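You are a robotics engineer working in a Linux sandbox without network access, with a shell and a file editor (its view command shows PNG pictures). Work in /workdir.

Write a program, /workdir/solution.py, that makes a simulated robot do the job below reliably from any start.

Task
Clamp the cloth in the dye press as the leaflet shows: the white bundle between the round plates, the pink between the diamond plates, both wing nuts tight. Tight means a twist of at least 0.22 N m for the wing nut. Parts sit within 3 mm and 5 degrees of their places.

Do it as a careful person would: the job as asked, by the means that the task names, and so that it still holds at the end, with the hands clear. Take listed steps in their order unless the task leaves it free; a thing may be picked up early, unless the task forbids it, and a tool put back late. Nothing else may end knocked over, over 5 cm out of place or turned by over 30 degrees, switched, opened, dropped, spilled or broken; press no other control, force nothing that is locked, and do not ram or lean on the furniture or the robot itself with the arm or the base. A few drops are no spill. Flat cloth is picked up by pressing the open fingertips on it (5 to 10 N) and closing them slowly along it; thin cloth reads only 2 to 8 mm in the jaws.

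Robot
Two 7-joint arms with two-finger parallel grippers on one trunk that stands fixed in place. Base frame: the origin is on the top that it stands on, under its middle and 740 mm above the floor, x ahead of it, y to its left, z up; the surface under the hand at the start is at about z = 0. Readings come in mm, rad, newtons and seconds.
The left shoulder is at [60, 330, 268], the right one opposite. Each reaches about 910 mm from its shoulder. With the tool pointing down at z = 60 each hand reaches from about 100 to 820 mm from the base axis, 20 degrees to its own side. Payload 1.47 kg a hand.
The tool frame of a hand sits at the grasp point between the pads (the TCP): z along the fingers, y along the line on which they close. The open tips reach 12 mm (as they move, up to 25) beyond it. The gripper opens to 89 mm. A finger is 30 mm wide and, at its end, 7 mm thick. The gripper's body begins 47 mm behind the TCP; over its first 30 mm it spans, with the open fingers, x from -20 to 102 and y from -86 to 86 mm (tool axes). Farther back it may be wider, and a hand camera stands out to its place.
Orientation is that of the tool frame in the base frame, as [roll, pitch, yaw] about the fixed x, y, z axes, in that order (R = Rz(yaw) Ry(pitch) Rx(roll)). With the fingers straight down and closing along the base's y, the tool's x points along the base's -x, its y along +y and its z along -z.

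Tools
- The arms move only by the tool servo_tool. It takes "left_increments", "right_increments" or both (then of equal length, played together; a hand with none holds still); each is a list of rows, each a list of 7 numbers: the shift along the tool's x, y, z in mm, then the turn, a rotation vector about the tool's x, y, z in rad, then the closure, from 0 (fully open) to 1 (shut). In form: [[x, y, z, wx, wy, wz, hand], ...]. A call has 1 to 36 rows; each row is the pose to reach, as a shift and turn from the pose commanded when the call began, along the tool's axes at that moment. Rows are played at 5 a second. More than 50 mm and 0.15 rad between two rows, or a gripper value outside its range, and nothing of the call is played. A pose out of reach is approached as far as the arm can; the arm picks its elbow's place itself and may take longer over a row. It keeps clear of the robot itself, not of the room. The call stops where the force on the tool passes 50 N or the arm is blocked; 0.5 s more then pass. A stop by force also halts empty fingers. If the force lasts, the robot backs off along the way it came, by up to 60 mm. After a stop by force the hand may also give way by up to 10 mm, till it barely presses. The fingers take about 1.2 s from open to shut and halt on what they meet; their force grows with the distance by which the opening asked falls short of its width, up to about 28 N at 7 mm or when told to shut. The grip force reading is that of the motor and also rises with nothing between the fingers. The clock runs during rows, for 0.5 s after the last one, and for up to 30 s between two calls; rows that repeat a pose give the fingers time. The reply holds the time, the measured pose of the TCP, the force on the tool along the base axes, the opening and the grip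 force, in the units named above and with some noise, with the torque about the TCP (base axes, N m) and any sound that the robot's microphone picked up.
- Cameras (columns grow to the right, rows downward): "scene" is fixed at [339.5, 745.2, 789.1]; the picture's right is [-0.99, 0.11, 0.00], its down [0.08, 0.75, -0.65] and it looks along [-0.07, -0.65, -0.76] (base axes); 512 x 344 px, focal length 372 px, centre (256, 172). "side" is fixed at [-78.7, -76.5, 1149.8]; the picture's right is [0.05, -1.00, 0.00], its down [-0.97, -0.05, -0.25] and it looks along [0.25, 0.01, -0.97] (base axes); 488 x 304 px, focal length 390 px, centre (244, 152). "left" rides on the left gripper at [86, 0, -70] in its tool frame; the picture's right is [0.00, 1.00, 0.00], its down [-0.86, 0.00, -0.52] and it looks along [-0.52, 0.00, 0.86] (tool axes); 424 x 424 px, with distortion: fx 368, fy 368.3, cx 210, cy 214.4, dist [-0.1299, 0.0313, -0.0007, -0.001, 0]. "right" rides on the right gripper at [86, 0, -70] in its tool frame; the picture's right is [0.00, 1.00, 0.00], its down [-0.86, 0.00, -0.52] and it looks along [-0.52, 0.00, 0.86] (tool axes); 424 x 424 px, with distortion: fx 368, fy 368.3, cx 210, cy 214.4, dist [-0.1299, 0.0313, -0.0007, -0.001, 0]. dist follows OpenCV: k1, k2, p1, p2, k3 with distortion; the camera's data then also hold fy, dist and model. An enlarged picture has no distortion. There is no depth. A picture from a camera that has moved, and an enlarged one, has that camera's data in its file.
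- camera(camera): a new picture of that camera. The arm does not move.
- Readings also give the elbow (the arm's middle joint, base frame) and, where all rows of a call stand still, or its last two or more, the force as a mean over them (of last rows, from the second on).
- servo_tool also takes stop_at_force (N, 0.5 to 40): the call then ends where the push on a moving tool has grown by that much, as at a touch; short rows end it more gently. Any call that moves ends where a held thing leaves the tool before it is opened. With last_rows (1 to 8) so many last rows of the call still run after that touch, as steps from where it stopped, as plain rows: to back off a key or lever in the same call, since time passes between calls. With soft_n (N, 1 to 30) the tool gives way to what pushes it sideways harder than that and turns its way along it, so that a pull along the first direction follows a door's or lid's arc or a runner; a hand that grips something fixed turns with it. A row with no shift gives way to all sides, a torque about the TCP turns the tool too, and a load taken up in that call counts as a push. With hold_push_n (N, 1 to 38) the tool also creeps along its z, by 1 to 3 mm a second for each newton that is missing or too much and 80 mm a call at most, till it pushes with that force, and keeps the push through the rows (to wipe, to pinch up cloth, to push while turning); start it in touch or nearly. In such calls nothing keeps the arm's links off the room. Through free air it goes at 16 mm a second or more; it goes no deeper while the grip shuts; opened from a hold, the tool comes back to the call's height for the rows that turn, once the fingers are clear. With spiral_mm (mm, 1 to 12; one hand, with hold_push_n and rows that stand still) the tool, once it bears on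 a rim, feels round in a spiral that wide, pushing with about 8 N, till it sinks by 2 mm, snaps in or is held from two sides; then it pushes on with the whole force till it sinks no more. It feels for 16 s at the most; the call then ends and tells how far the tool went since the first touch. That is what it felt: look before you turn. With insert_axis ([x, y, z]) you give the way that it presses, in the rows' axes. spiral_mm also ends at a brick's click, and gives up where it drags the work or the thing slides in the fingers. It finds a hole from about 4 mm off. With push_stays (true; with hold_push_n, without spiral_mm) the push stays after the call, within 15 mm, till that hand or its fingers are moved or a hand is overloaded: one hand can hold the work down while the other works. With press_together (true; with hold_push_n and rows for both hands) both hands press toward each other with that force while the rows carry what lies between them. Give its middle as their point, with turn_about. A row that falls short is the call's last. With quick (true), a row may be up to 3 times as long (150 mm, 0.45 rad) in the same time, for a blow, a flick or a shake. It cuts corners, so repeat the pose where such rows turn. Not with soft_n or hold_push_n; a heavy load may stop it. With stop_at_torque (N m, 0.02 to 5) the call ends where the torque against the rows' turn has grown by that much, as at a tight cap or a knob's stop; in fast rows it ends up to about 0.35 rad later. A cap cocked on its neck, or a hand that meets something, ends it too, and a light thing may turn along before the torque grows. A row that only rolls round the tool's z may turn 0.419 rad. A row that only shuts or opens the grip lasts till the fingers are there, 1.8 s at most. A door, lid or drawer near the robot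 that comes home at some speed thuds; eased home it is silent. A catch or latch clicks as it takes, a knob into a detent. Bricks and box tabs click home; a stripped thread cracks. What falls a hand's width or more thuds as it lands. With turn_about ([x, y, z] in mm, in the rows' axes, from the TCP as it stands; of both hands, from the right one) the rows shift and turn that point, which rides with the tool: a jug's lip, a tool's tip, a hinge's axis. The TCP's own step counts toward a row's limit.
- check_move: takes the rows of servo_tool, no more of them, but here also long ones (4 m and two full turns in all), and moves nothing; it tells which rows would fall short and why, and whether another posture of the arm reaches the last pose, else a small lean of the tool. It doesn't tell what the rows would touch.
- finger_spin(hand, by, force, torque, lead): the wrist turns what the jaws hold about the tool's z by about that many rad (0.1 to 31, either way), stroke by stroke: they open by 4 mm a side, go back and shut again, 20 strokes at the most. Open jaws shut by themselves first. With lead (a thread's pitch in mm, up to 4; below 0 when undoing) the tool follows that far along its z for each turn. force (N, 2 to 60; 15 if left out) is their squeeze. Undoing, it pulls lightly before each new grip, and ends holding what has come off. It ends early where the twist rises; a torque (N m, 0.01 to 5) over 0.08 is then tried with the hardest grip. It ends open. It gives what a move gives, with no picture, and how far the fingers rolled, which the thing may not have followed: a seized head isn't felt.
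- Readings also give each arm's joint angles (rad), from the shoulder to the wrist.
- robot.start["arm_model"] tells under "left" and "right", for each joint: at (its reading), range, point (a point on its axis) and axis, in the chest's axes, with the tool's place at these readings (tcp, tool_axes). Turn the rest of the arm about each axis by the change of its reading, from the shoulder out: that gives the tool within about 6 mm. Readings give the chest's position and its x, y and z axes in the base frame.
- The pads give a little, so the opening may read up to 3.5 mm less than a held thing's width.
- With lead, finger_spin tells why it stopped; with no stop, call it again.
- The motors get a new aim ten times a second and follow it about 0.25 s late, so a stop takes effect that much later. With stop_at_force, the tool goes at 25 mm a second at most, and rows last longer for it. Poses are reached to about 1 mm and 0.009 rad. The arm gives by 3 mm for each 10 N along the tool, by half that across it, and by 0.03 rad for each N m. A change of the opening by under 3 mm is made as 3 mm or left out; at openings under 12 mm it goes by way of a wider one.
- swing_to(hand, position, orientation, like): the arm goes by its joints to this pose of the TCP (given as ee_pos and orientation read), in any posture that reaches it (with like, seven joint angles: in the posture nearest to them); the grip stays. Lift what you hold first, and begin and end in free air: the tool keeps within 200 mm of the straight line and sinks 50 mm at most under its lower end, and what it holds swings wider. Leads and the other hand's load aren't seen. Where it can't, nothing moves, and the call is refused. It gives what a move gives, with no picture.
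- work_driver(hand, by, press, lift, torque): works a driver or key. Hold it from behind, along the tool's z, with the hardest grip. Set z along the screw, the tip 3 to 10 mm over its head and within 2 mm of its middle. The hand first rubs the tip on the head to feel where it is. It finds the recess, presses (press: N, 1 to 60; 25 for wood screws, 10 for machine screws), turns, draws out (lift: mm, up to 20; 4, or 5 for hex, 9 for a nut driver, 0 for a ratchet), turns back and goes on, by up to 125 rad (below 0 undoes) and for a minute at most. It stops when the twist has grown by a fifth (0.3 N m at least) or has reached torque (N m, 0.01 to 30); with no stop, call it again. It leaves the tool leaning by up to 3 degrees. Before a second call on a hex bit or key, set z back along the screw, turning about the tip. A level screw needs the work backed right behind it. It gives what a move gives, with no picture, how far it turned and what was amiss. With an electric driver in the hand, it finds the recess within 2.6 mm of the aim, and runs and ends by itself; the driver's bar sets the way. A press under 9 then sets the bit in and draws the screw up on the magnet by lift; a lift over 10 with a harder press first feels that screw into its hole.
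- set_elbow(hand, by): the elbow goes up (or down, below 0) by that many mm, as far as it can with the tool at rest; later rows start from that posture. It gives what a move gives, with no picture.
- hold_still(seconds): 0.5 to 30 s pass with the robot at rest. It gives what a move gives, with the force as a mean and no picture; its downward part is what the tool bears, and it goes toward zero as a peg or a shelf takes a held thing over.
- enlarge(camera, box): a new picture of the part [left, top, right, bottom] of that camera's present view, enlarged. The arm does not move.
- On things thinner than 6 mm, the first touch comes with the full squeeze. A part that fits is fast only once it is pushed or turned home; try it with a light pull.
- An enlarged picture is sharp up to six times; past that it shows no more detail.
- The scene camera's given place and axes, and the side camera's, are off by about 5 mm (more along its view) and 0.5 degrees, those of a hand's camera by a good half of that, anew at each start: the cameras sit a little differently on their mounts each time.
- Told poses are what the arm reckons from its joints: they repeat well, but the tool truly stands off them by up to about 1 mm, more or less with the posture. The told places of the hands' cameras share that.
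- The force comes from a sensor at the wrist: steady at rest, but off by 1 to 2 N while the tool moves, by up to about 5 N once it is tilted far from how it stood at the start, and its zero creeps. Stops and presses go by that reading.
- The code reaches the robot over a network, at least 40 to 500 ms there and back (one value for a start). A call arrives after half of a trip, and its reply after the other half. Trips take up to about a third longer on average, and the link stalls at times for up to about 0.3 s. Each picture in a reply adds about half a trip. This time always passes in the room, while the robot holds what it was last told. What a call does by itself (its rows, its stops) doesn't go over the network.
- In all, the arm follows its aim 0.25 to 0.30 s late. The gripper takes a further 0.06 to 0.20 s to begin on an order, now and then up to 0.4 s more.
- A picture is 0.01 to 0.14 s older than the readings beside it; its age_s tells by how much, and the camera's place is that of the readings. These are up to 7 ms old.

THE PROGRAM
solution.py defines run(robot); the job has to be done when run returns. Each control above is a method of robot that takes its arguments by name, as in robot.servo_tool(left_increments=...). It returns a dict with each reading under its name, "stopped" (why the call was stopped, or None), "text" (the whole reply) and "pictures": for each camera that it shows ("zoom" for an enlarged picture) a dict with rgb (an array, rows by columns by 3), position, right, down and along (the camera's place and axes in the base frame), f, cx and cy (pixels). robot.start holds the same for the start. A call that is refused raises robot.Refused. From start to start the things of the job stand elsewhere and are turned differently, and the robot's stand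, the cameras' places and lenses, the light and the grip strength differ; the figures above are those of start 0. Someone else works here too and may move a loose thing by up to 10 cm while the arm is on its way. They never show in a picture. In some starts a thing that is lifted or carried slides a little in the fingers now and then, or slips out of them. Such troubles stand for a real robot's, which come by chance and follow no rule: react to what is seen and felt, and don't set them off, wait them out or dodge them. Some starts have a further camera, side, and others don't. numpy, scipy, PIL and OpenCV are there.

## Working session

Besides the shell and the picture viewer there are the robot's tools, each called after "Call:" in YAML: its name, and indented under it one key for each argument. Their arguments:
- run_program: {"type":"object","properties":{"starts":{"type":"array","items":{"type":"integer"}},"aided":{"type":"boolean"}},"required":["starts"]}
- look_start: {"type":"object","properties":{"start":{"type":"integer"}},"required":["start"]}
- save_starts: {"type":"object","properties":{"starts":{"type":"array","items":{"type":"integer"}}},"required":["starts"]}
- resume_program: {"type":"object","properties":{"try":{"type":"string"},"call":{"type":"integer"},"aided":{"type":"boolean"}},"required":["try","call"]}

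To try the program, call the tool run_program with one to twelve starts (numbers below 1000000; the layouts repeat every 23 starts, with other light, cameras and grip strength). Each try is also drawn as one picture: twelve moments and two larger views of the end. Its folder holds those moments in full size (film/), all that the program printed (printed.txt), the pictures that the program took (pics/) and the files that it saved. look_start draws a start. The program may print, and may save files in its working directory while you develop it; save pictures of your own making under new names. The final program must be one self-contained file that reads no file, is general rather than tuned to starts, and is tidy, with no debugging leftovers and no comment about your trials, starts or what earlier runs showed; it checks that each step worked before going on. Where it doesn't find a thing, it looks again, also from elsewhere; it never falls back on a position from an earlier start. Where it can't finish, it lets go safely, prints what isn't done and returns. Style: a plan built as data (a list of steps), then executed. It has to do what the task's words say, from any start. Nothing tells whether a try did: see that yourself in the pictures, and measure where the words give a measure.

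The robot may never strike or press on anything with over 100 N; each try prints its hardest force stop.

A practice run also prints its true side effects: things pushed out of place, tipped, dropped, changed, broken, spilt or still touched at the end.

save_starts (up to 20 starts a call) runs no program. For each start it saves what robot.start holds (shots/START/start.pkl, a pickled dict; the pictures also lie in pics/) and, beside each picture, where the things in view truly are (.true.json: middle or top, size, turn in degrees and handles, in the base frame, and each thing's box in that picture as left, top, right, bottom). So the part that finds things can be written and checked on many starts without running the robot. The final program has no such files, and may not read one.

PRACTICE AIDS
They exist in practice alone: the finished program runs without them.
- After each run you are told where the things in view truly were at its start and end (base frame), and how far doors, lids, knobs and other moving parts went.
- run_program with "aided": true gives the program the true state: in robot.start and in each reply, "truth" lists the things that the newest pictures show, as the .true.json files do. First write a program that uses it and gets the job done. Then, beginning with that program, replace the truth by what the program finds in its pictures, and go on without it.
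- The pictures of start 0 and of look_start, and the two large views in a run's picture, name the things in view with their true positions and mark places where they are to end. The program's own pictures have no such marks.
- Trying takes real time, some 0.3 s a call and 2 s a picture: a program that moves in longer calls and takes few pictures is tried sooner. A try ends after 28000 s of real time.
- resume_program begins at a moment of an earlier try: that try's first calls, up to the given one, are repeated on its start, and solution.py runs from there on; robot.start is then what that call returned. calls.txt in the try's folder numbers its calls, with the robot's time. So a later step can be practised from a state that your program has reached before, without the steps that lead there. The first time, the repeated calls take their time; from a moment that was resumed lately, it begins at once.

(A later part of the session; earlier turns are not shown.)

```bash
            for side in (-1, 1):
                self.hidden |= self.hull(apply(carrier, finger_points(gap, side)))
            self.hidden = cv2.dilate(self.hidden, disc(3))
        self.colours = self.sort_colours()

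    @property
    def frame(self):
        return self.carrier @ self.camera.mount

    def sort_colours(self):
        logs = np.log(self.rgb + 8)
        tones = np.dstack([logs[..., 0] - logs[..., 1], logs[..., 2] - logs[..., 1], logs.mean(2)])
        grey = self.camera.mat_colour(tones) + [0.3, -0.23, 0.0]
        red, blue, light = np.moveaxis(tones - grey, 2, 0)
        warm = red - blue
        mat = (warm < -0.25) & (red > -0.55) & (red < -0.08) & (blue > 0.04) & (light > -1.15)
        reddish = (warm > 0.14) & (red > 0.04) & (blue < -0.05)
        masks = {
            "mat": mat,
            "pale": (abs(red) < 0.16) & (abs(blue) < 0.16) & (abs(warm) < 0.25) & (light > -0.6),
            "orange": reddish & ((light > -0.3) | (blue < -1.25 * red)),
            "brown": reddish & (light < 0.15) & (blue > -1.25 * red),
            "green": (red < -0.06) & (blue < -0.08),
            "pink": (red > 0.16) & (blue > -0.2 * red),
            "brass": (blue < -0.16) & (red > -0.15) & (red < -0.75 * blue),
            "black": (light < -0.55) & ~mat & (red < 0.22) & (blue > -0.2),
        }
        return {name: mask.astype(np.uint8) & (1 - self.hidden) for name, mask in masks.items()}

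    def project(self, points):
        frame = self.frame
        local = (np.asarray(points, float) - frame[:3, 3]) @ frame[:3, :3]
        x, y = np.moveaxis(local[..., :2] / np.maximum(local[..., 2:], 1.0), -1, 0)
        k1, k2, p1, p2, _ = self.lens
        r2 = np.minimum(x * x + y * y, 1.5)
        scale = 1 + k1 * r2 + k2 * r2 * r2 + 2 * p1 * np.clip(y, -1, 1) + 2 * p2 * np.clip(x, -1, 1)
        return np.stack([x * scale + p2 * r2, y * scale + p1 * r2], -1) * self.focal + self.centre

    def rays(self, pixels):
        plain = ((np.asarray(pixels, float) - self.centre) / self.focal).reshape(-1, 1, 2)
        plain = cv2.undistortPoints(plain, np.eye(3), self.lens).reshape(-1, 2)
        return np.c_[plain, np.ones(len(plain))]

    def pixels_per_mm(self, point):
        return self.focal[0] / max((point - self.frame[:3, 3]) @ self.frame[:3, 2], 1.0)

    def shows(self, points):
        return sample(self.hidden, self.project(points)[None], outside=1)[0] == 0

    def hull(self, points):
        corners = cv2.convexHull(np.clip(np.round(self.project(points)), -4000, 4000).astype(np.int32))
        return cv2.fillConvexPoly(np.zeros(self.size, np.uint8), corners, 1)

    def silhouette(self, shape, pose, scale=1):
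        size = self.size[0] * scale, self.size[1] * scale
        return shape.silhouette(lambda points: self.project(apply(pose, points)) * scale, size)

    def grid_pixels(self):
        """Points along the middle of the mat's pale lines."""
        image = np.log(self.rgb[..., :2].mean(2) + 4)
        gx, gy, xx, xy, yy = (ndimage.gaussian_filter(image, 1.3, order=order, truncate=6)
                              for order in ((0, 1), (1, 0), (0, 2), (1, 1), (2, 0)))
        across = (xx + yy) / 2 - np.hypot((xx - yy) / 2, xy)
        angle = 0.5 * np.arctan2(2 * xy, xx - yy) + PI / 2
        offset = -(gx * np.cos(angle) + gy * np.sin(angle)) / np.minimum(across, -1e-9)
        mat = cv2.erode(cv2.morphologyEx(self.colours["mat"], cv2.MORPH_CLOSE, disc(2)), disc(5))
        ridge = (mat > 0) & (across < -0.008) & (abs(offset) < 0.55) & (abs(xx + yy - across) < -0.3 * across)
        rows, columns = np.nonzero(ridge)
        return np.c_[columns + (offset * np.cos(angle))[ridge], rows + (offset * np.sin(angle))[ridge]]


def find_edges(view, kind, pose, reach):
    """Match a part's outline to the picture's edges, up to reach pixels away.

    Gives the outline's visible points, their outward normals, the matched pixels and the edges' strengths.
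    """
    shape = kind.shape
    pixels = view.project(apply(pose, shape.points))
    along = view.project(apply(pose, shape.points + 0.1 * shape.tangents)) - pixels
    normals = along[:, ::-1] * [1, -1] / np.maximum(np.linalg.norm(along, axis=1, keepdims=True), 1e-9)
    ahead, behind = sample(view.silhouette(shape, pose, 2), 2 * np.stack([pixels + normals, pixels - normals]))
    keep = (ahead != behind) & view.shows(apply(pose, shape.points))
    keep &= np.all((pixels > 4) & (pixels < np.array(view.size[::-1]) - 5), axis=1)
    normals = np.where((ahead > behind)[:, None], -normals, normals)[keep]
    if not keep.any():
        return shape.points[keep], normals, pixels[keep], np.zeros(0)
    steps = np.arange(-reach - 2, reach + 3)
    lines = pixels[keep, None] + steps[:, None] * normals[:, None]
    rgb = sample(view.rgb, lines)
    own = sample(view.colours[kind.colour].astype(np.float32), lines)
    covered = sample(view.hidden, lines, outside=1)
    contrast = np.linalg.norm(rgb[:, 3:-1] - rgb[:, 1:-3], axis=2)
    strength = contrast / (contrast + 15) * own[:, :-4] * (1 - 0.7 * own[:, 4:]) * (1 - covered[:, 4:])
    best = np.argmax(strength * (1 - 0.3 * (steps[2:-2] / reach) ** 2), axis=1)
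    index = np.arange(len(best))
    before, peak, after = (contrast[index, np.clip(best + k, 0, 2 * reach)] for k in (-1, 0, 1))
    fraction = np.clip(0.5 * (after - before) / np.maximum(2 * peak - before - after, 1e-3), -1, 1)
    found = pixels[keep] + (best - reach + fraction)[:, None] * normals
    return shape.points[keep], normals, found, strength[index, best]


ON_A_PLANE = (20, 20, 0, 0, 0, 0.5)


def fit(views, kind, start, freedom=ON_A_PLANE, search=6.0, axes=np.eye(3)):
    """Fit a part's pose to pictures; freedom is how far it may shift along and turn about the axes.

    Gives the pose and the share of the visible outline that lies on edges.
    """
    freedom = np.array(freedom, float)
    x, support = np.zeros(6), 0.0

    def pose_at(y):
        return nudged(start, y * freedom, axes)

    def offsets(y, matches):
        pose = pose_at(y)
        return np.concatenate([((view.project(apply(pose, points)) - found) * normals).sum(1)
                               for view, (points, normals, found, _) in zip(views, matches)])

    widest = search * max(view.pixels_per_mm(start[:3, 3]) for view in views)
    for share in (1.0, 0.7, 0.4, 0.2, 0.0, 0.0):
        reach = int(np.clip(widest * share, 3, 60))
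        matches = [find_edges(view, kind, pose_at(x), reach) for view in views]
        strength = np.concatenate([match[3] for match in matches])
        if (strength > 0.08).sum() < 12:
            return pose_at(x), 0.0
        for _ in range(3):
            errors = offsets(x, matches)
            slopes = np.column_stack([(offsets(x + 1e-3 * step, matches) - errors) / 1e-3 for step in np.eye(6)])
            weights = strength * (strength > 0.08) / (1 + (errors / (0.3 * reach)) ** 2)
            weights *= 150 / weights.sum()
            x -= np.linalg.solve(slopes.T * weights @ slopes + np.eye(6), slopes.T * weights @ errors + x)
        support = np.mean((abs(offsets(x, matches)) < 1.8) & (strength > 0.08))
    return pose_at(x), float(support)


def likeness(view, kind, pose):
    """How well a part's colour fills its outline and stops there (up to 1), and the share of mat round it."""
    inside = view.silhouette(kind.shape, pose)
    width = np.clip(3 * view.pixels_per_mm(pose[:3, 3]), 3, 12)
    ring = (cv2.dilate(inside, disc(width + 1)) > cv2.dilate(inside, disc(1))) & (view.hidden == 0)
    core = (cv2.erode(inside, disc(1)) > 0) & (view.hidden == 0)
    if core.sum() < 8 or ring.sum() < 8:
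        return 0.0, 0.0
    own = view.colours[kind.colour]
    return float(own[core].mean() - own[ring].mean()), float(view.colours["mat"][ring].mean())


class Chart:
    """A raster over the table."""

    def __init__(self, cell, low=(-140, -840), high=(760, 840)):
        self.cell, self.low = cell, np.array(low, float)
        self.xy = np.stack(np.meshgrid(*(np.arange(a, b, cell, dtype=float) for a, b in zip(low, high))), -1)
        self.size = self.xy.shape[:2]

    def pixels(self, points):
        return (points[..., :2] - self.low) / self.cell

    def points(self, z):
        return np.dstack([self.xy, np.full(self.size, z)])

    def footprint(self, shape, pose):
        return shape.silhouette(lambda points: self.pixels(apply(pose, points)), self.size)

    def read(self, raster, points):
        columns, rows = np.moveaxis(np.round(self.pixels(points)).astype(int), -1, 0)
        return raster[np.clip(rows, 0, self.size[0] - 1), np.clip(columns, 0, self.size[1] - 1)]


def large_part_guesses(view, kind, mask):
    """Poses at which a part's footprint matches the mask, as seen from above."""
    rows, columns = np.nonzero(mask[::4, ::4])
    if len(rows) < 10:
        return
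    spread = np.clip(hit_plane(view.frame, view.rays(4 * np.c_[columns, rows]), kind.height)[:, :2],
                     (-140, -840), (720, 840))
    radius = 3 * int(kind.length / 6 + 7)
    chart = Chart(3, spread.min(0) - radius, spread.max(0) + radius)
    stencil = Chart(3, (-radius, -radius), (radius + 1, radius + 1))
    above = sample(mask + np.float32(0.4) * view.hidden, view.project(chart.points(kind.height)), outside=0.4)
    yaws, scores = np.arange(0, PI, PI / 24), []
    for yaw in yaws:
        inside = stencil.footprint(kind.shape, turn("z", yaw))
        core, ring = cv2.erode(inside, disc(1)), cv2.dilate(inside, disc(3)) - inside
        scores.append(cv2.filter2D(above, -1, (core / core.sum() - ring / ring.sum()).astype(np.float32)))
    best = np.max(scores, axis=0)
    peaks = np.argwhere((best > 0.52) & (best == cv2.dilate(best, disc(7))))
    for row, column in sorted(peaks, key=lambda peak: -best[tuple(peak)])[:5]:
        yield [flat_pose(*chart.xy[row, column], yaws[np.argmax([score[row, column] for score in scores])])]


def small_part_guesses(view, kind, mask):
    """For each blob of about the right size, the likeliest ways in which a small part may stand or lie."""
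    count, labels, stats, centres = cv2.connectedComponentsWithStats(cv2.morphologyEx(mask, cv2.MORPH_CLOSE, disc(2)))
    yaws = np.arange(0, 2 * PI, PI / 9)
    if kind is NUT:
        families = [(np.eye(4), yaws[:9])] + [(on_its_side(kind, roll), yaws) for roll in (0.0, -0.32, 0.32)]
    else:
        families = [(np.eye(4), yaws[:1]), (on_its_side(kind), yaws[:9])]
    for label in range(1, count):
        ray = view.rays(centres[label])
        middle = hit_plane(view.frame, ray, 8.0)[0]
        area = stats[label, cv2.CC_STAT_AREA]
        if area < 25 or not 170 < area / view.pixels_per_mm(middle) ** 2 < 900:
            continue
        blob = (labels == label).astype(np.uint8)
        if view.colours["mat"][cv2.dilate(blob, disc(12)) > blob].mean() < 0.15:
            continue

        def centred(pose):
            pose = shift(*middle[:2]) @ pose
            rows, columns = np.nonzero(view.silhouette(kind.shape, pose))
            if len(rows):
                drawn = hit_plane(view.frame, view.rays([columns.mean(), rows.mean()]), 8.0)[0]
                pose = shift(*(middle - drawn)) @ pose
            return pose

        def overlap(pose):
            drawn = view.silhouette(kind.shape, pose)
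            return np.count_nonzero(drawn & blob) / np.count_nonzero(drawn | blob)

        yield [max((centred(turn("z", yaw) @ rest) for yaw in turns), key=overlap) for rest, turns in families]


def detect(view, kind, ignore=0):
    """The things of one kind that lie on the mat in this view, outside the pixels to ignore."""
    mask = view.colours[kind.colour] & (1 - ignore)
    things = []
    for guesses in (small_part_guesses if kind.pivot else large_part_guesses)(view, kind, mask):
        tried = []
        for guess in guesses:
            pose, support = fit([view], kind, guess, search=3.0 if kind.pivot else 7.0)
            filled, on_mat = likeness(view, kind, pose)
            seen = view.shows(apply(pose, kind.shape.points)).mean()
            if on_mat > 0.25 and seen > (0.9 if kind.pivot else 0.7):
                tried.append(Thing(kind, pose, (filled + support) / 2 - 0.3 * (1 - seen)))
        things += sorted(tried, key=lambda thing: -thing.score)[:1]
    return [thing for thing in things if thing.score > 0.68]


def find_stud(view, expected, search):
    """The place of a stud's tip near the expected one, by the edges of its end and sides, or None."""
    toward = view.frame[:2, 3] - expected[:2]
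    facing = flat_pose(expected[0], expected[1], np.arctan2(toward[1], toward[0]), STUD_TOP)
    curves = [np.c_[line, np.full(len(line), z)] for line, z in ((arc(3.0), 0.0), (arc(4.0, 90, 270), -1.0))]
    curves += [np.c_[np.zeros(14), np.full(14, side), np.linspace(-1, -14, 14)] for side in (-4, 4)]
    points = apply(facing, np.vstack([(curve[1:] + curve[:-1]) / 2 for curve in curves]))
    along = np.vstack([np.diff(view.project(apply(facing, curve)), axis=0) for curve in curves])
    normals = along[:, ::-1] * [1, -1] / np.linalg.norm(along, axis=1, keepdims=True)
    scale = view.pixels_per_mm(points[0])
    offset = np.zeros(3)
    for radius, step, blur in ((search, 0.3, max(0.2 * scale, 0.5)), (0.5, 0.05, 0.4)):
        image = cv2.GaussianBlur(view.rgb, (0, 0), blur)
        offsets = offset + box_points((-radius, radius), (-radius, radius), (0, 0), step)
        pixels = view.project(points + offsets[:, None])
        gx, gy = (sample(cv2.Sobel(image, -1, *order, scale=1 / 8), pixels) for order in ((1, 0), (0, 1)))
        across = np.linalg.norm(gx * normals[:, :1] + gy * normals[:, 1:], axis=2)
        total = np.sqrt((gx ** 2 + gy ** 2).sum(2))
        scores = ((across / (total + 1e-3)) ** 4 * total / (total + 5)).mean(1)
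        offset = offsets[np.argmax(scores)]
    tip = facing[:3, 3] + offset
    log('stud', np.round(tip, 2), np.round(offset, 2), round(scores.max(), 2)); draw(view, 'stud', points + offset)  #D
    return tip if scores.max() > 0.36 and view.shows(points + offset).mean() > 0.9 else None


def find_leaflet(chart, bare):
    """The pose of the middle of the leaflet's front edge, from where the mat is seen to be bare."""
    depth, width, _ = LEAFLET_SIZE
    stencil = Chart(chart.cell, (-280, -280), (281, 281))
    found = []
    for yaw in np.radians(np.arange(-30, 31, 1.5)):
        x, y, _ = np.moveaxis(apply(turn("z", -yaw), stencil.points(0.0)), 2, 0)
        inside = (x > 0) & (x < 0.6 * depth) & (abs(y) < width / 2)
        rim = inside & ((x < 16) | (abs(y) > width / 2 - 16))
        ring = (x > -16) & (x < 0.3 * depth) & (abs(y) < width / 2 + 16) & ~inside
        kernel = ring / ring.sum() - rim / rim.sum() - inside / inside.sum()
        scores = cv2.filter2D(bare.astype(np.float32), -1, kernel.astype(np.float32))
        scores[(chart.xy[..., 0] < 250) | (chart.xy[..., 0] > 620)] = -1
        best = np.unravel_index(np.argmax(scores), scores.shape)
        found.append((scores[best], *chart.xy[best], yaw))
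    log('leaflet', np.round(max(found), 2))  #D
    return flat_pose(*max(found)[1:])


E
cat > src/c_arm.py <<'E'
# ------------------------------------------------------------------------------------------ moving

def between(start, goal, step, turn_step=0.13):
    """Evenly spaced hand poses after start, up to goal."""
    change = goal - start
    count = max(np.linalg.norm(change[:3]) / step, np.linalg.norm(change[3:]) / turn_step, 1.0)
    return list(np.linspace(start, goal, int(np.ceil(count)) + 1)[1:])


class Arm:
    """One arm, its gripper and its camera."""

    def __init__(self, robot, side):
        self.robot, self.side, self.shoulder = robot, side, SHOULDERS[side]
        self.outward = np.sign(self.shoulder[1])
        self.reply = robot.start
        self.aim = self.frame
        self.opening = self.gap
        self.held = None
        mount = np.linalg.inv(self.frame) @ camera_frame(robot.start["pictures"][side])
        mount[:3, 3] = CAMERA_PLACE
        self.camera = Camera(mount)
        self.lens = View(robot.start["pictures"][side], self.camera)

    def reading(self, name):
        return np.array(self.reply[f"{self.side}_{name}"], float)

    @property
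    def gap(self):
        return float(self.reading("finger_gap"))

    @property
    def frame(self):
        frame = shift(*self.reading("ee_pos"))
        frame[:3, :3] = Rotation.from_euler("xyz", self.reading("orientation")).as_matrix()
        return frame

    @property
    def pose(self):
        """The pose last asked for, with its yaw counted the way the wrist is wound."""
        pose = hand_pose(self.aim)
        wound = self.bearing(pose) + PI + self.reading("joint angles")[6]
        pose[3] = wound + wrap(pose[3] - wound)
        return pose

    def wrist(self, pose):
        """Where the wrist stands for this pose, and how far its last joint is wound from the middle."""
        frame = hand_frame(pose)
        x, y, _ = apply(np.linalg.inv(frame), self.shoulder)
        wind = np.arctan2(-y, -x)
        return apply(frame, [-76 * np.cos(wind), -76 * np.sin(wind), -247]), wind

    def bearing(self, pose):
        return np.arctan2(pose[1] - self.shoulder[1], pose[0] - self.shoulder[0])

    def unwound(self, pose):
        """The same pose, with its yaw counted so that the wrist stays within its range."""
        wound = self.bearing(pose) + PI + self.wrist(pose)[1]
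        return moved(pose, yaw=wound + wrap(pose[3] - wound) - pose[3])

    def strain(self, pose):
        """0 for an easy pose, more near the arm's limits, infinite beyond them."""
        wrist, wind = self.wrist(pose)
        stretch = np.linalg.norm(wrist - self.shoulder)
        if not 148 < stretch < 640 or abs(wind) > 3.0 or distance(wrist, self.shoulder) < 85:
            return np.inf
        return max(0, 185 - stretch) / 30 + max(0, stretch - 580) / 40 + max(0, abs(wind) - 2.3) * 3

    def route(self, start, goal, level):
        """Poses that lead up to a level, across in a curve round the arm's own foot, and down to the goal."""
        goal = self.unwound(goal)
        first, last = at_height(start, max(level, start[2])), at_height(goal, max(level, goal[2]))
        nearest = min(260.0, distance(first, self.shoulder), distance(last, self.shoulder))
        corners = [start, first]
        if abs(self.bearing(first) - self.bearing(last)) > 2.0:
            corners.append(np.r_[self.shoulder[:2] + [280, 0], (first[2:] + last[2:]) / 2])
        for pose in between(corners[-1], last, 80.0, 0.39):
            out = pose[:2] - self.shoulder[:2]
            corners.append(np.r_[self.shoulder[:2] + out * max(1.0, nearest / np.linalg.norm(out)), pose[2:]])
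        corners.append(goal)
        legs = [between(a, b, 42.0) for a, b in zip(corners, corners[1:]) if not np.allclose(a, b)]
        return sum(legs, []) or [goal]

    def rows(self, poses):
        rows, last = [], np.zeros(3)
        for pose in poses:
            change = np.linalg.inv(self.aim) @ hand_frame(pose)
            vector = Rotation.from_matrix(change[:3, :3]).as_rotvec()
            other_way = vector * (1 - 2 * PI / max(np.linalg.norm(vector), 1e-9))
            last = min(vector, other_way, key=lambda v: np.linalg.norm(v - last))
            rows.append([*change[:3, 3].tolist(), *last.tolist(), float(np.clip(1 - self.opening / FULL_GAP, 0, 1))])
        return rows

    def can_follow(self, *legs):
        """Ask the robot whether the arm gets along these lists of poses without meeting itself."""
        stride = sum(map(len, legs)) // (36 - len(legs)) + 1
        poses = [pose for leg in legs for pose in leg[::-stride][::-1]]
        try:
            answer = self.robot.check_move(**{f"{self.side}_increments": self.rows(poses)})
        except self.robot.Refused as refusal:
            log('check refused', refusal)  #D
            return False
        log('check', self.side, np.round(poses[-1], 2), answer['text'][:150])  #D
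        return "fall short" not in answer["text"]

    def play(self, poses, **options):
        """Follow the poses, one a row. Gives the reason if the robot stopped on the way."""
        while poses:
            rows = np.array(self.rows(poses[:36]))
            turns = np.linalg.norm(np.diff(rows[:, 3:6], axis=0), axis=1)
            tilted = np.linalg.norm(rows[1:, 3:5], axis=1) > 0.1
            count = 1 + int(np.argmax(np.r_[tilted & (turns > 0.148), True]))
            self.reply = self.robot.servo_tool(**{f"{self.side}_increments": rows[:count].tolist()}, **options)
            self.aim = hand_frame(poses[count - 1])
            miss = np.linalg.inv(self.aim) @ self.frame
            short = np.linalg.norm(miss[:3, 3]) > 4 or Rotation.from_matrix(miss[:3, :3]).magnitude() > 0.04
            log('  play', self.side[0], self.reply['clock'], count, np.round(poses[count - 1], 2), 'err', np.round(self.frame[:3, 3] - self.aim[:3, 3], 1), 'F', self.reading('ft_force'), 'M', self.reading('moment'), 'gap', self.gap, 'q7', self.reading('joint angles')[6], options or '', (self.reply['stopped'] or '')[:90], 'SHORT' if short else '')  #D
            if self.reply["stopped"] or short:
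                self.aim = self.frame
                return self.reply["stopped"] or "the arm fell short"
            poses = poses[count:]
        return None

    def follow(self, poses):
        stop = self.play(poses)
        if stop:
            raise Trouble(f"the {self.side} arm was stopped: {stop}")

    def line_to(self, goal, step):
        start = self.pose
        return between(start, moved(goal, yaw=start[3] + wrap(goal[3] - start[3]) - goal[3]), step)

    def move(self, goal, step=25.0):
        self.follow(self.line_to(goal, step))

    def feel(self, goal, force, step=2.0):
        """Go straight toward the goal; True if something was touched on the way."""
        return self.play(self.line_to(goal, step), stop_at_force=force) is not None

    def set_jaws(self, opening):
        self.opening = min(opening, FULL_GAP)
        self.play([self.pose])

    def rest(self):
        self.reply = self.robot.hold_still(seconds=0.5)

    def trim(self, goal):
        """In free air, take out what the hand still misses of the goal."""
        for _ in range(3):
            self.rest()
            miss = goal - hand_pose(self.frame)
            miss[3] = wrap(miss[3])
            if np.hypot(miss[0], miss[1]) < 0.3 and abs(miss[3]) < 0.004:
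                return
            self.move(self.pose + miss * [0.8, 0.8, 0, 0.8, 0])

    def look(self, points=None):
        """A view from the hand's camera, enlarged round the given points if there are any."""
        self.rest()
        if points is None:
            picture = self.robot.camera(camera=self.side)["pictures"][self.side]
        else:
            pixels = self.lens.project(apply(np.linalg.inv(self.frame), points))
            limits = np.array(self.lens.size[::-1])
            size = int(np.clip(np.ptp(pixels, axis=0).max(), 72, limits.min()))
            left, top = np.clip((pixels.min(0) + pixels.max(0) - size) / 2, 0, limits - size).astype(int).tolist()
            picture = self.robot.enlarge(camera=self.side, box=[left, top, left + size, top + size])["pictures"]["zoom"]
        view = View(picture, self.camera, self.frame, self.gap)
        if points is None and len(self.camera.grid_sightings) < 10:
            self.camera.calibrate(view)
        keep(self, picture, view)  #D
        return view


E
cat > src/dev.py <<'E'
import pickle, time
np.set_printoptions(suppress=True, linewidth=250)
_n=[0,0]
def log(*a):
    with open('log.txt','a') as f: print(*a,file=f)
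def keep(arm,picture,view):
    _n[0]+=1; view.n=_n[0]
    pic=dict(picture); pic['rgb']=cv2.imencode('.png',np.asarray(pic['rgb']))[1].tobytes()
    pickle.dump(dict(side=arm.side,pic=pic,frame=arm.frame,gap=arm.gap,mount=arm.camera.mount,told=arm.camera.told_mount,mat=list(arm.camera.mat_colours),truth=arm.reply.get('truth')),open('v%03d.pkl'%_n[0],'wb'))
    log('VIEW',_n[0],arm.side,arm.reply['clock'])
def draw(view,name,points):
    im=cv2.resize(np.clip(view.rgb,0,255).astype(np.uint8)[...,::-1],None,fx=2,fy=2,interpolation=cv2.INTER_CUBIC)
    for u,v in view.project(points):
        if abs(u)<3000 and abs(v)<3000: cv2.circle(im,(int(round(2*u+.5)),int(round(2*v+.5))),1,(0,0,255) if name=='stud' else (255,255,0),-1)
    _n[1]+=1
    cv2.imwrite('d%03d_%03d_%s.jpg'%(getattr(view,'n',0),_n[1],name.replace(' ','_')),im)
E
cat > build.py <<'E'
import sys,re,glob
mode=sys.argv[1]
parts=sys.argv[2:] or sorted(glob.glob('src/[a-z]_*.py'))
s=''.join(open(p).read() for p in parts)
if mode=='final':
    s=''.join(l for l in s.splitlines(True) if not l.rstrip().endswith('#D'))
    s=s.replace('except self.robot.Refused as refusal:\n            return False','except self.robot.Refused:\n            return False')
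else: s+='\n\n'+open('src/dev.py').read()
open('solution.py','w').write(s); compile(s,'solution.py','exec'); print(len(s.splitlines()),'lines')
E
cat > src/t1.py <<'E'
def run(robot):
    arms=[Arm(robot,s) for s in SHOULDERS]
    for a in arms: a.move(at_height(a.pose,400),42)
    park=lambda a: np.array([200,a.outward*680,330,a.outward*PI,0])
    arms[1].follow(arms[1].route(arms[1].pose,np.array([300,-520,400,-1.3,0]),400))
    for a in arms:
        V=[(270,150,400,0.0),(420,150,400,PI),(400,520,400,PI),(300,520,400,1.3)]
        if a.side=='right': V=[V[3]]+V[:3]
        for x,y,z,yaw in V:
            g=np.array([x,a.outward*y,z,a.outward*yaw,0]); a.follow(a.route(a.pose,g,400)); a.look(); log('wind',a.wrist(g))
        a.follow(a.route(a.pose,park(a),330))
E
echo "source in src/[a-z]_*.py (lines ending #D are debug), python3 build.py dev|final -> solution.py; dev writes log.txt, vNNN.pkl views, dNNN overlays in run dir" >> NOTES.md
python3 build.py dev src/a_head.py src/b_vision.py src/c_arm.py src/t1.py && mkdir -p tmp && cd tmp && cat > ../t0.py <<'E'
import sys; sys.path.insert(0,'/workdir')
from solution import *
import json
for s in (0,3,5):
    st=pickle.load(open(f'../shots/{s}/start.pkl','rb'))
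    for cam,pic in st['pictures'].items():
        v=View(pic,Camera(camera_frame(pic))); t=time.time()
        print(s,cam,[(k.name[:7],*np.round(th.middle[:2]).astype(int).tolist(),int(np.degrees(heading(th.pose))),int(th.upright),round(float(th.score),2)) for k in (BASE,ROUND,DIAMOND,WHITE,PINK,BAR,WASHER,NUT) for th in detect(v,k)],round(time.time()-t,1))
E
python3 ../t0.py
```

```text
799 lines
0 scene [('dye pre', 156, -30, -1, 1, 1.0), ('dye pre', 589, 202, 1, 1, 0.75), ('round p', 325, 234, 73, 1, 1.0), ('round p', 159, 231, 93, 1, 0.99), ('diamond', 316, -194, 95, 1, 0.96), ('diamond', 182, -238, 62, 1, 0.99), ('white b', 368, 404, 84, 1, 1.0), ('pink bu', 243, -486, 156, 1, 0.71), ('clamp b', 413, -92, 94, 1, 0.88), ('wing nu', 232, 89, 44, 0, 0.94)] 1.4
0 right [('diamond', 317, -197, 96, 1, 0.82), ('clamp b', 415, -94, 94, 1, 0.91), ('washer', 387, -259, 1, 1, 0.86)] 0.5
0 left [] 0.8
0 side [('dye pre', 155, -34, -1, 1, 0.95), ('round p', 324, 233, 74, 1, 0.98), ('round p', 159, 230, 94, 1, 0.99), ('diamond', 315, -196, 96, 1, 0.96), ('diamond', 181, -238, 61, 1, 0.99), ('white b', 366, 400, 84, 1, 1.0), ('white b', -95, 116, 86, 1, 0.75), ('pink bu', 237, -487, 154, 1, 0.97), ('clamp b', 410, -95, 94, 1, 0.87), ('washer', 403, -655, -9, 1, 0.82), ('wing nu', 231, 87, 42, 0, 0.85)] 1.4
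3 scene [('dye pre', 229, 8, 82, 1, 1.0), ('dye pre', 497, -658, 0, 1, 0.86), ('dye pre', 619, 178, -4, 1, 0.75), ('round p', 305, 218, 90, 1, 0.99), ('round p', 231, 225, 92, 1, 0.99), ('diamond', 406, -125, 90, 1, 0.98), ('diamond', 179, -199, 80, 1, 0.88), ('white b', 390, 357, 0, 1, 1.0), ('white b', 252, -524, 88, 1, 0.82), ('pink bu', 402, -420, 89, 1, 1.0), ('pink bu', 402, -420, 89, 1, 1.0), ('clamp b', 431, 214, 81, 1, 0.93), ('washer', 443, 103, 30, 0, 0.74), ('washer', 135, 257, 12, 1, 0.8), ('washer', 450, 222, 80, 0, 0.69), ('wing nu', 354, -8, -104, 0, 0.8), ('wing nu', 358, 108, 159, 1, 0.97)] 1.7
3 right [('diamond', 396, -134, 90, 1, 0.96), ('washer', 433, 91, 6, 1, 0.9), ('wing nu', 339, -16, 26, 1, 0.89), ('wing nu', 349, 103, -12, 0, 0.98)] 0.8
3 left [('round p', 294, 215, 90, 1, 0.93), ('white b', 379, 353, 0, 1, 1.0), ('clamp b', 419, 208, 80, 1, 0.95), ('washer', 431, 88, -1, 1, 0.89), ('wing nu', 337, -19, 26, 1, 0.92), ('wing nu', 347, 99, -21, 0, 0.99)] 0.8
3 side [('dye pre', 215, 1, 81, 1, 1.0), ('round p', 296, 217, 89, 1, 1.0), ('round p', 222, 223, 91, 1, 1.0), ('diamond', 163, -208, 80, 1, 1.0), ('diamond', 393, -136, 89, 1, 0.99), ('white b', 382, 353, -1, 1, 0.99), ('pink bu', 638, 587, 50, 1, 0.79), ('pink bu', 385, -434, 89, 1, 0.93), ('clamp b', 420, 207, 80, 1, 0.93), ('washer', 535, 325, -41, 1, 0.84), ('washer', 427, 87, -32, 0, 0.81), ('wing nu', 348, 101, -18, 0, 0.96)] 1.4
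5 scene [('dye pre', 225, 10, 90, 1, 0.94), ('round p', 210, 229, 80, 1, 0.92), ('round p', 363, 240, 56, 1, 0.95), ('diamond', 333, -208, 111, 1, 0.98), ('diamond', 87, -122, 67, 1, 0.93), ('white b', 346, 605, 72, 1, 0.69), ('pink bu', 339, -392, 135, 1, 1.0), ('clamp b', 103, 120, 95, 1, 0.76), ('washer', 621, 541, 6, 1, 0.76), ('washer', 627, -142, 108, 0, 0.69), ('wing nu', 349, 55, -49, 0, 0.84), ('wing nu', 335, -5, 120, 0, 0.87)] 2.1
5 right [('diamond', 332, -215, 111, 1, 0.98), ('washer', 321, 91, 0, 1, 0.92), ('washer', 369, 106, -6, 1, 0.89), ('wing nu', 334, -17, 115, 0, 0.97), ('wing nu', 353, 42, 9, 1, 0.9)] 0.8
5 left [('round p', 369, 224, 57, 1, 0.99), ('washer', 325, 95, 0, 1, 0.84), ('washer', 373, 110, 0, 1, 0.82), ('wing nu', 338, -13, 116, 0, 0.98), ('wing nu', 357, 45, 10, 1, 0.89)] 0.8
5 side [('dye pre', 226, 3, 89, 1, 0.98), ('dye pre', 497, 77, 5, 1, 0.74), ('round p', 367, 222, 57, 1, 0.96), ('diamond', 333, -212, 110, 1, 0.98), ('diamond', 90, -126, 72, 1, 0.69), ('pink bu', 335, -393, 134, 1, 1.0), ('washer', 316, 98, 86, 0, 0.76), ('wing nu', 335, -14, 121, 0, 0.82), ('wing nu', 205, 159, -101, 0, 0.75)] 1.9
```

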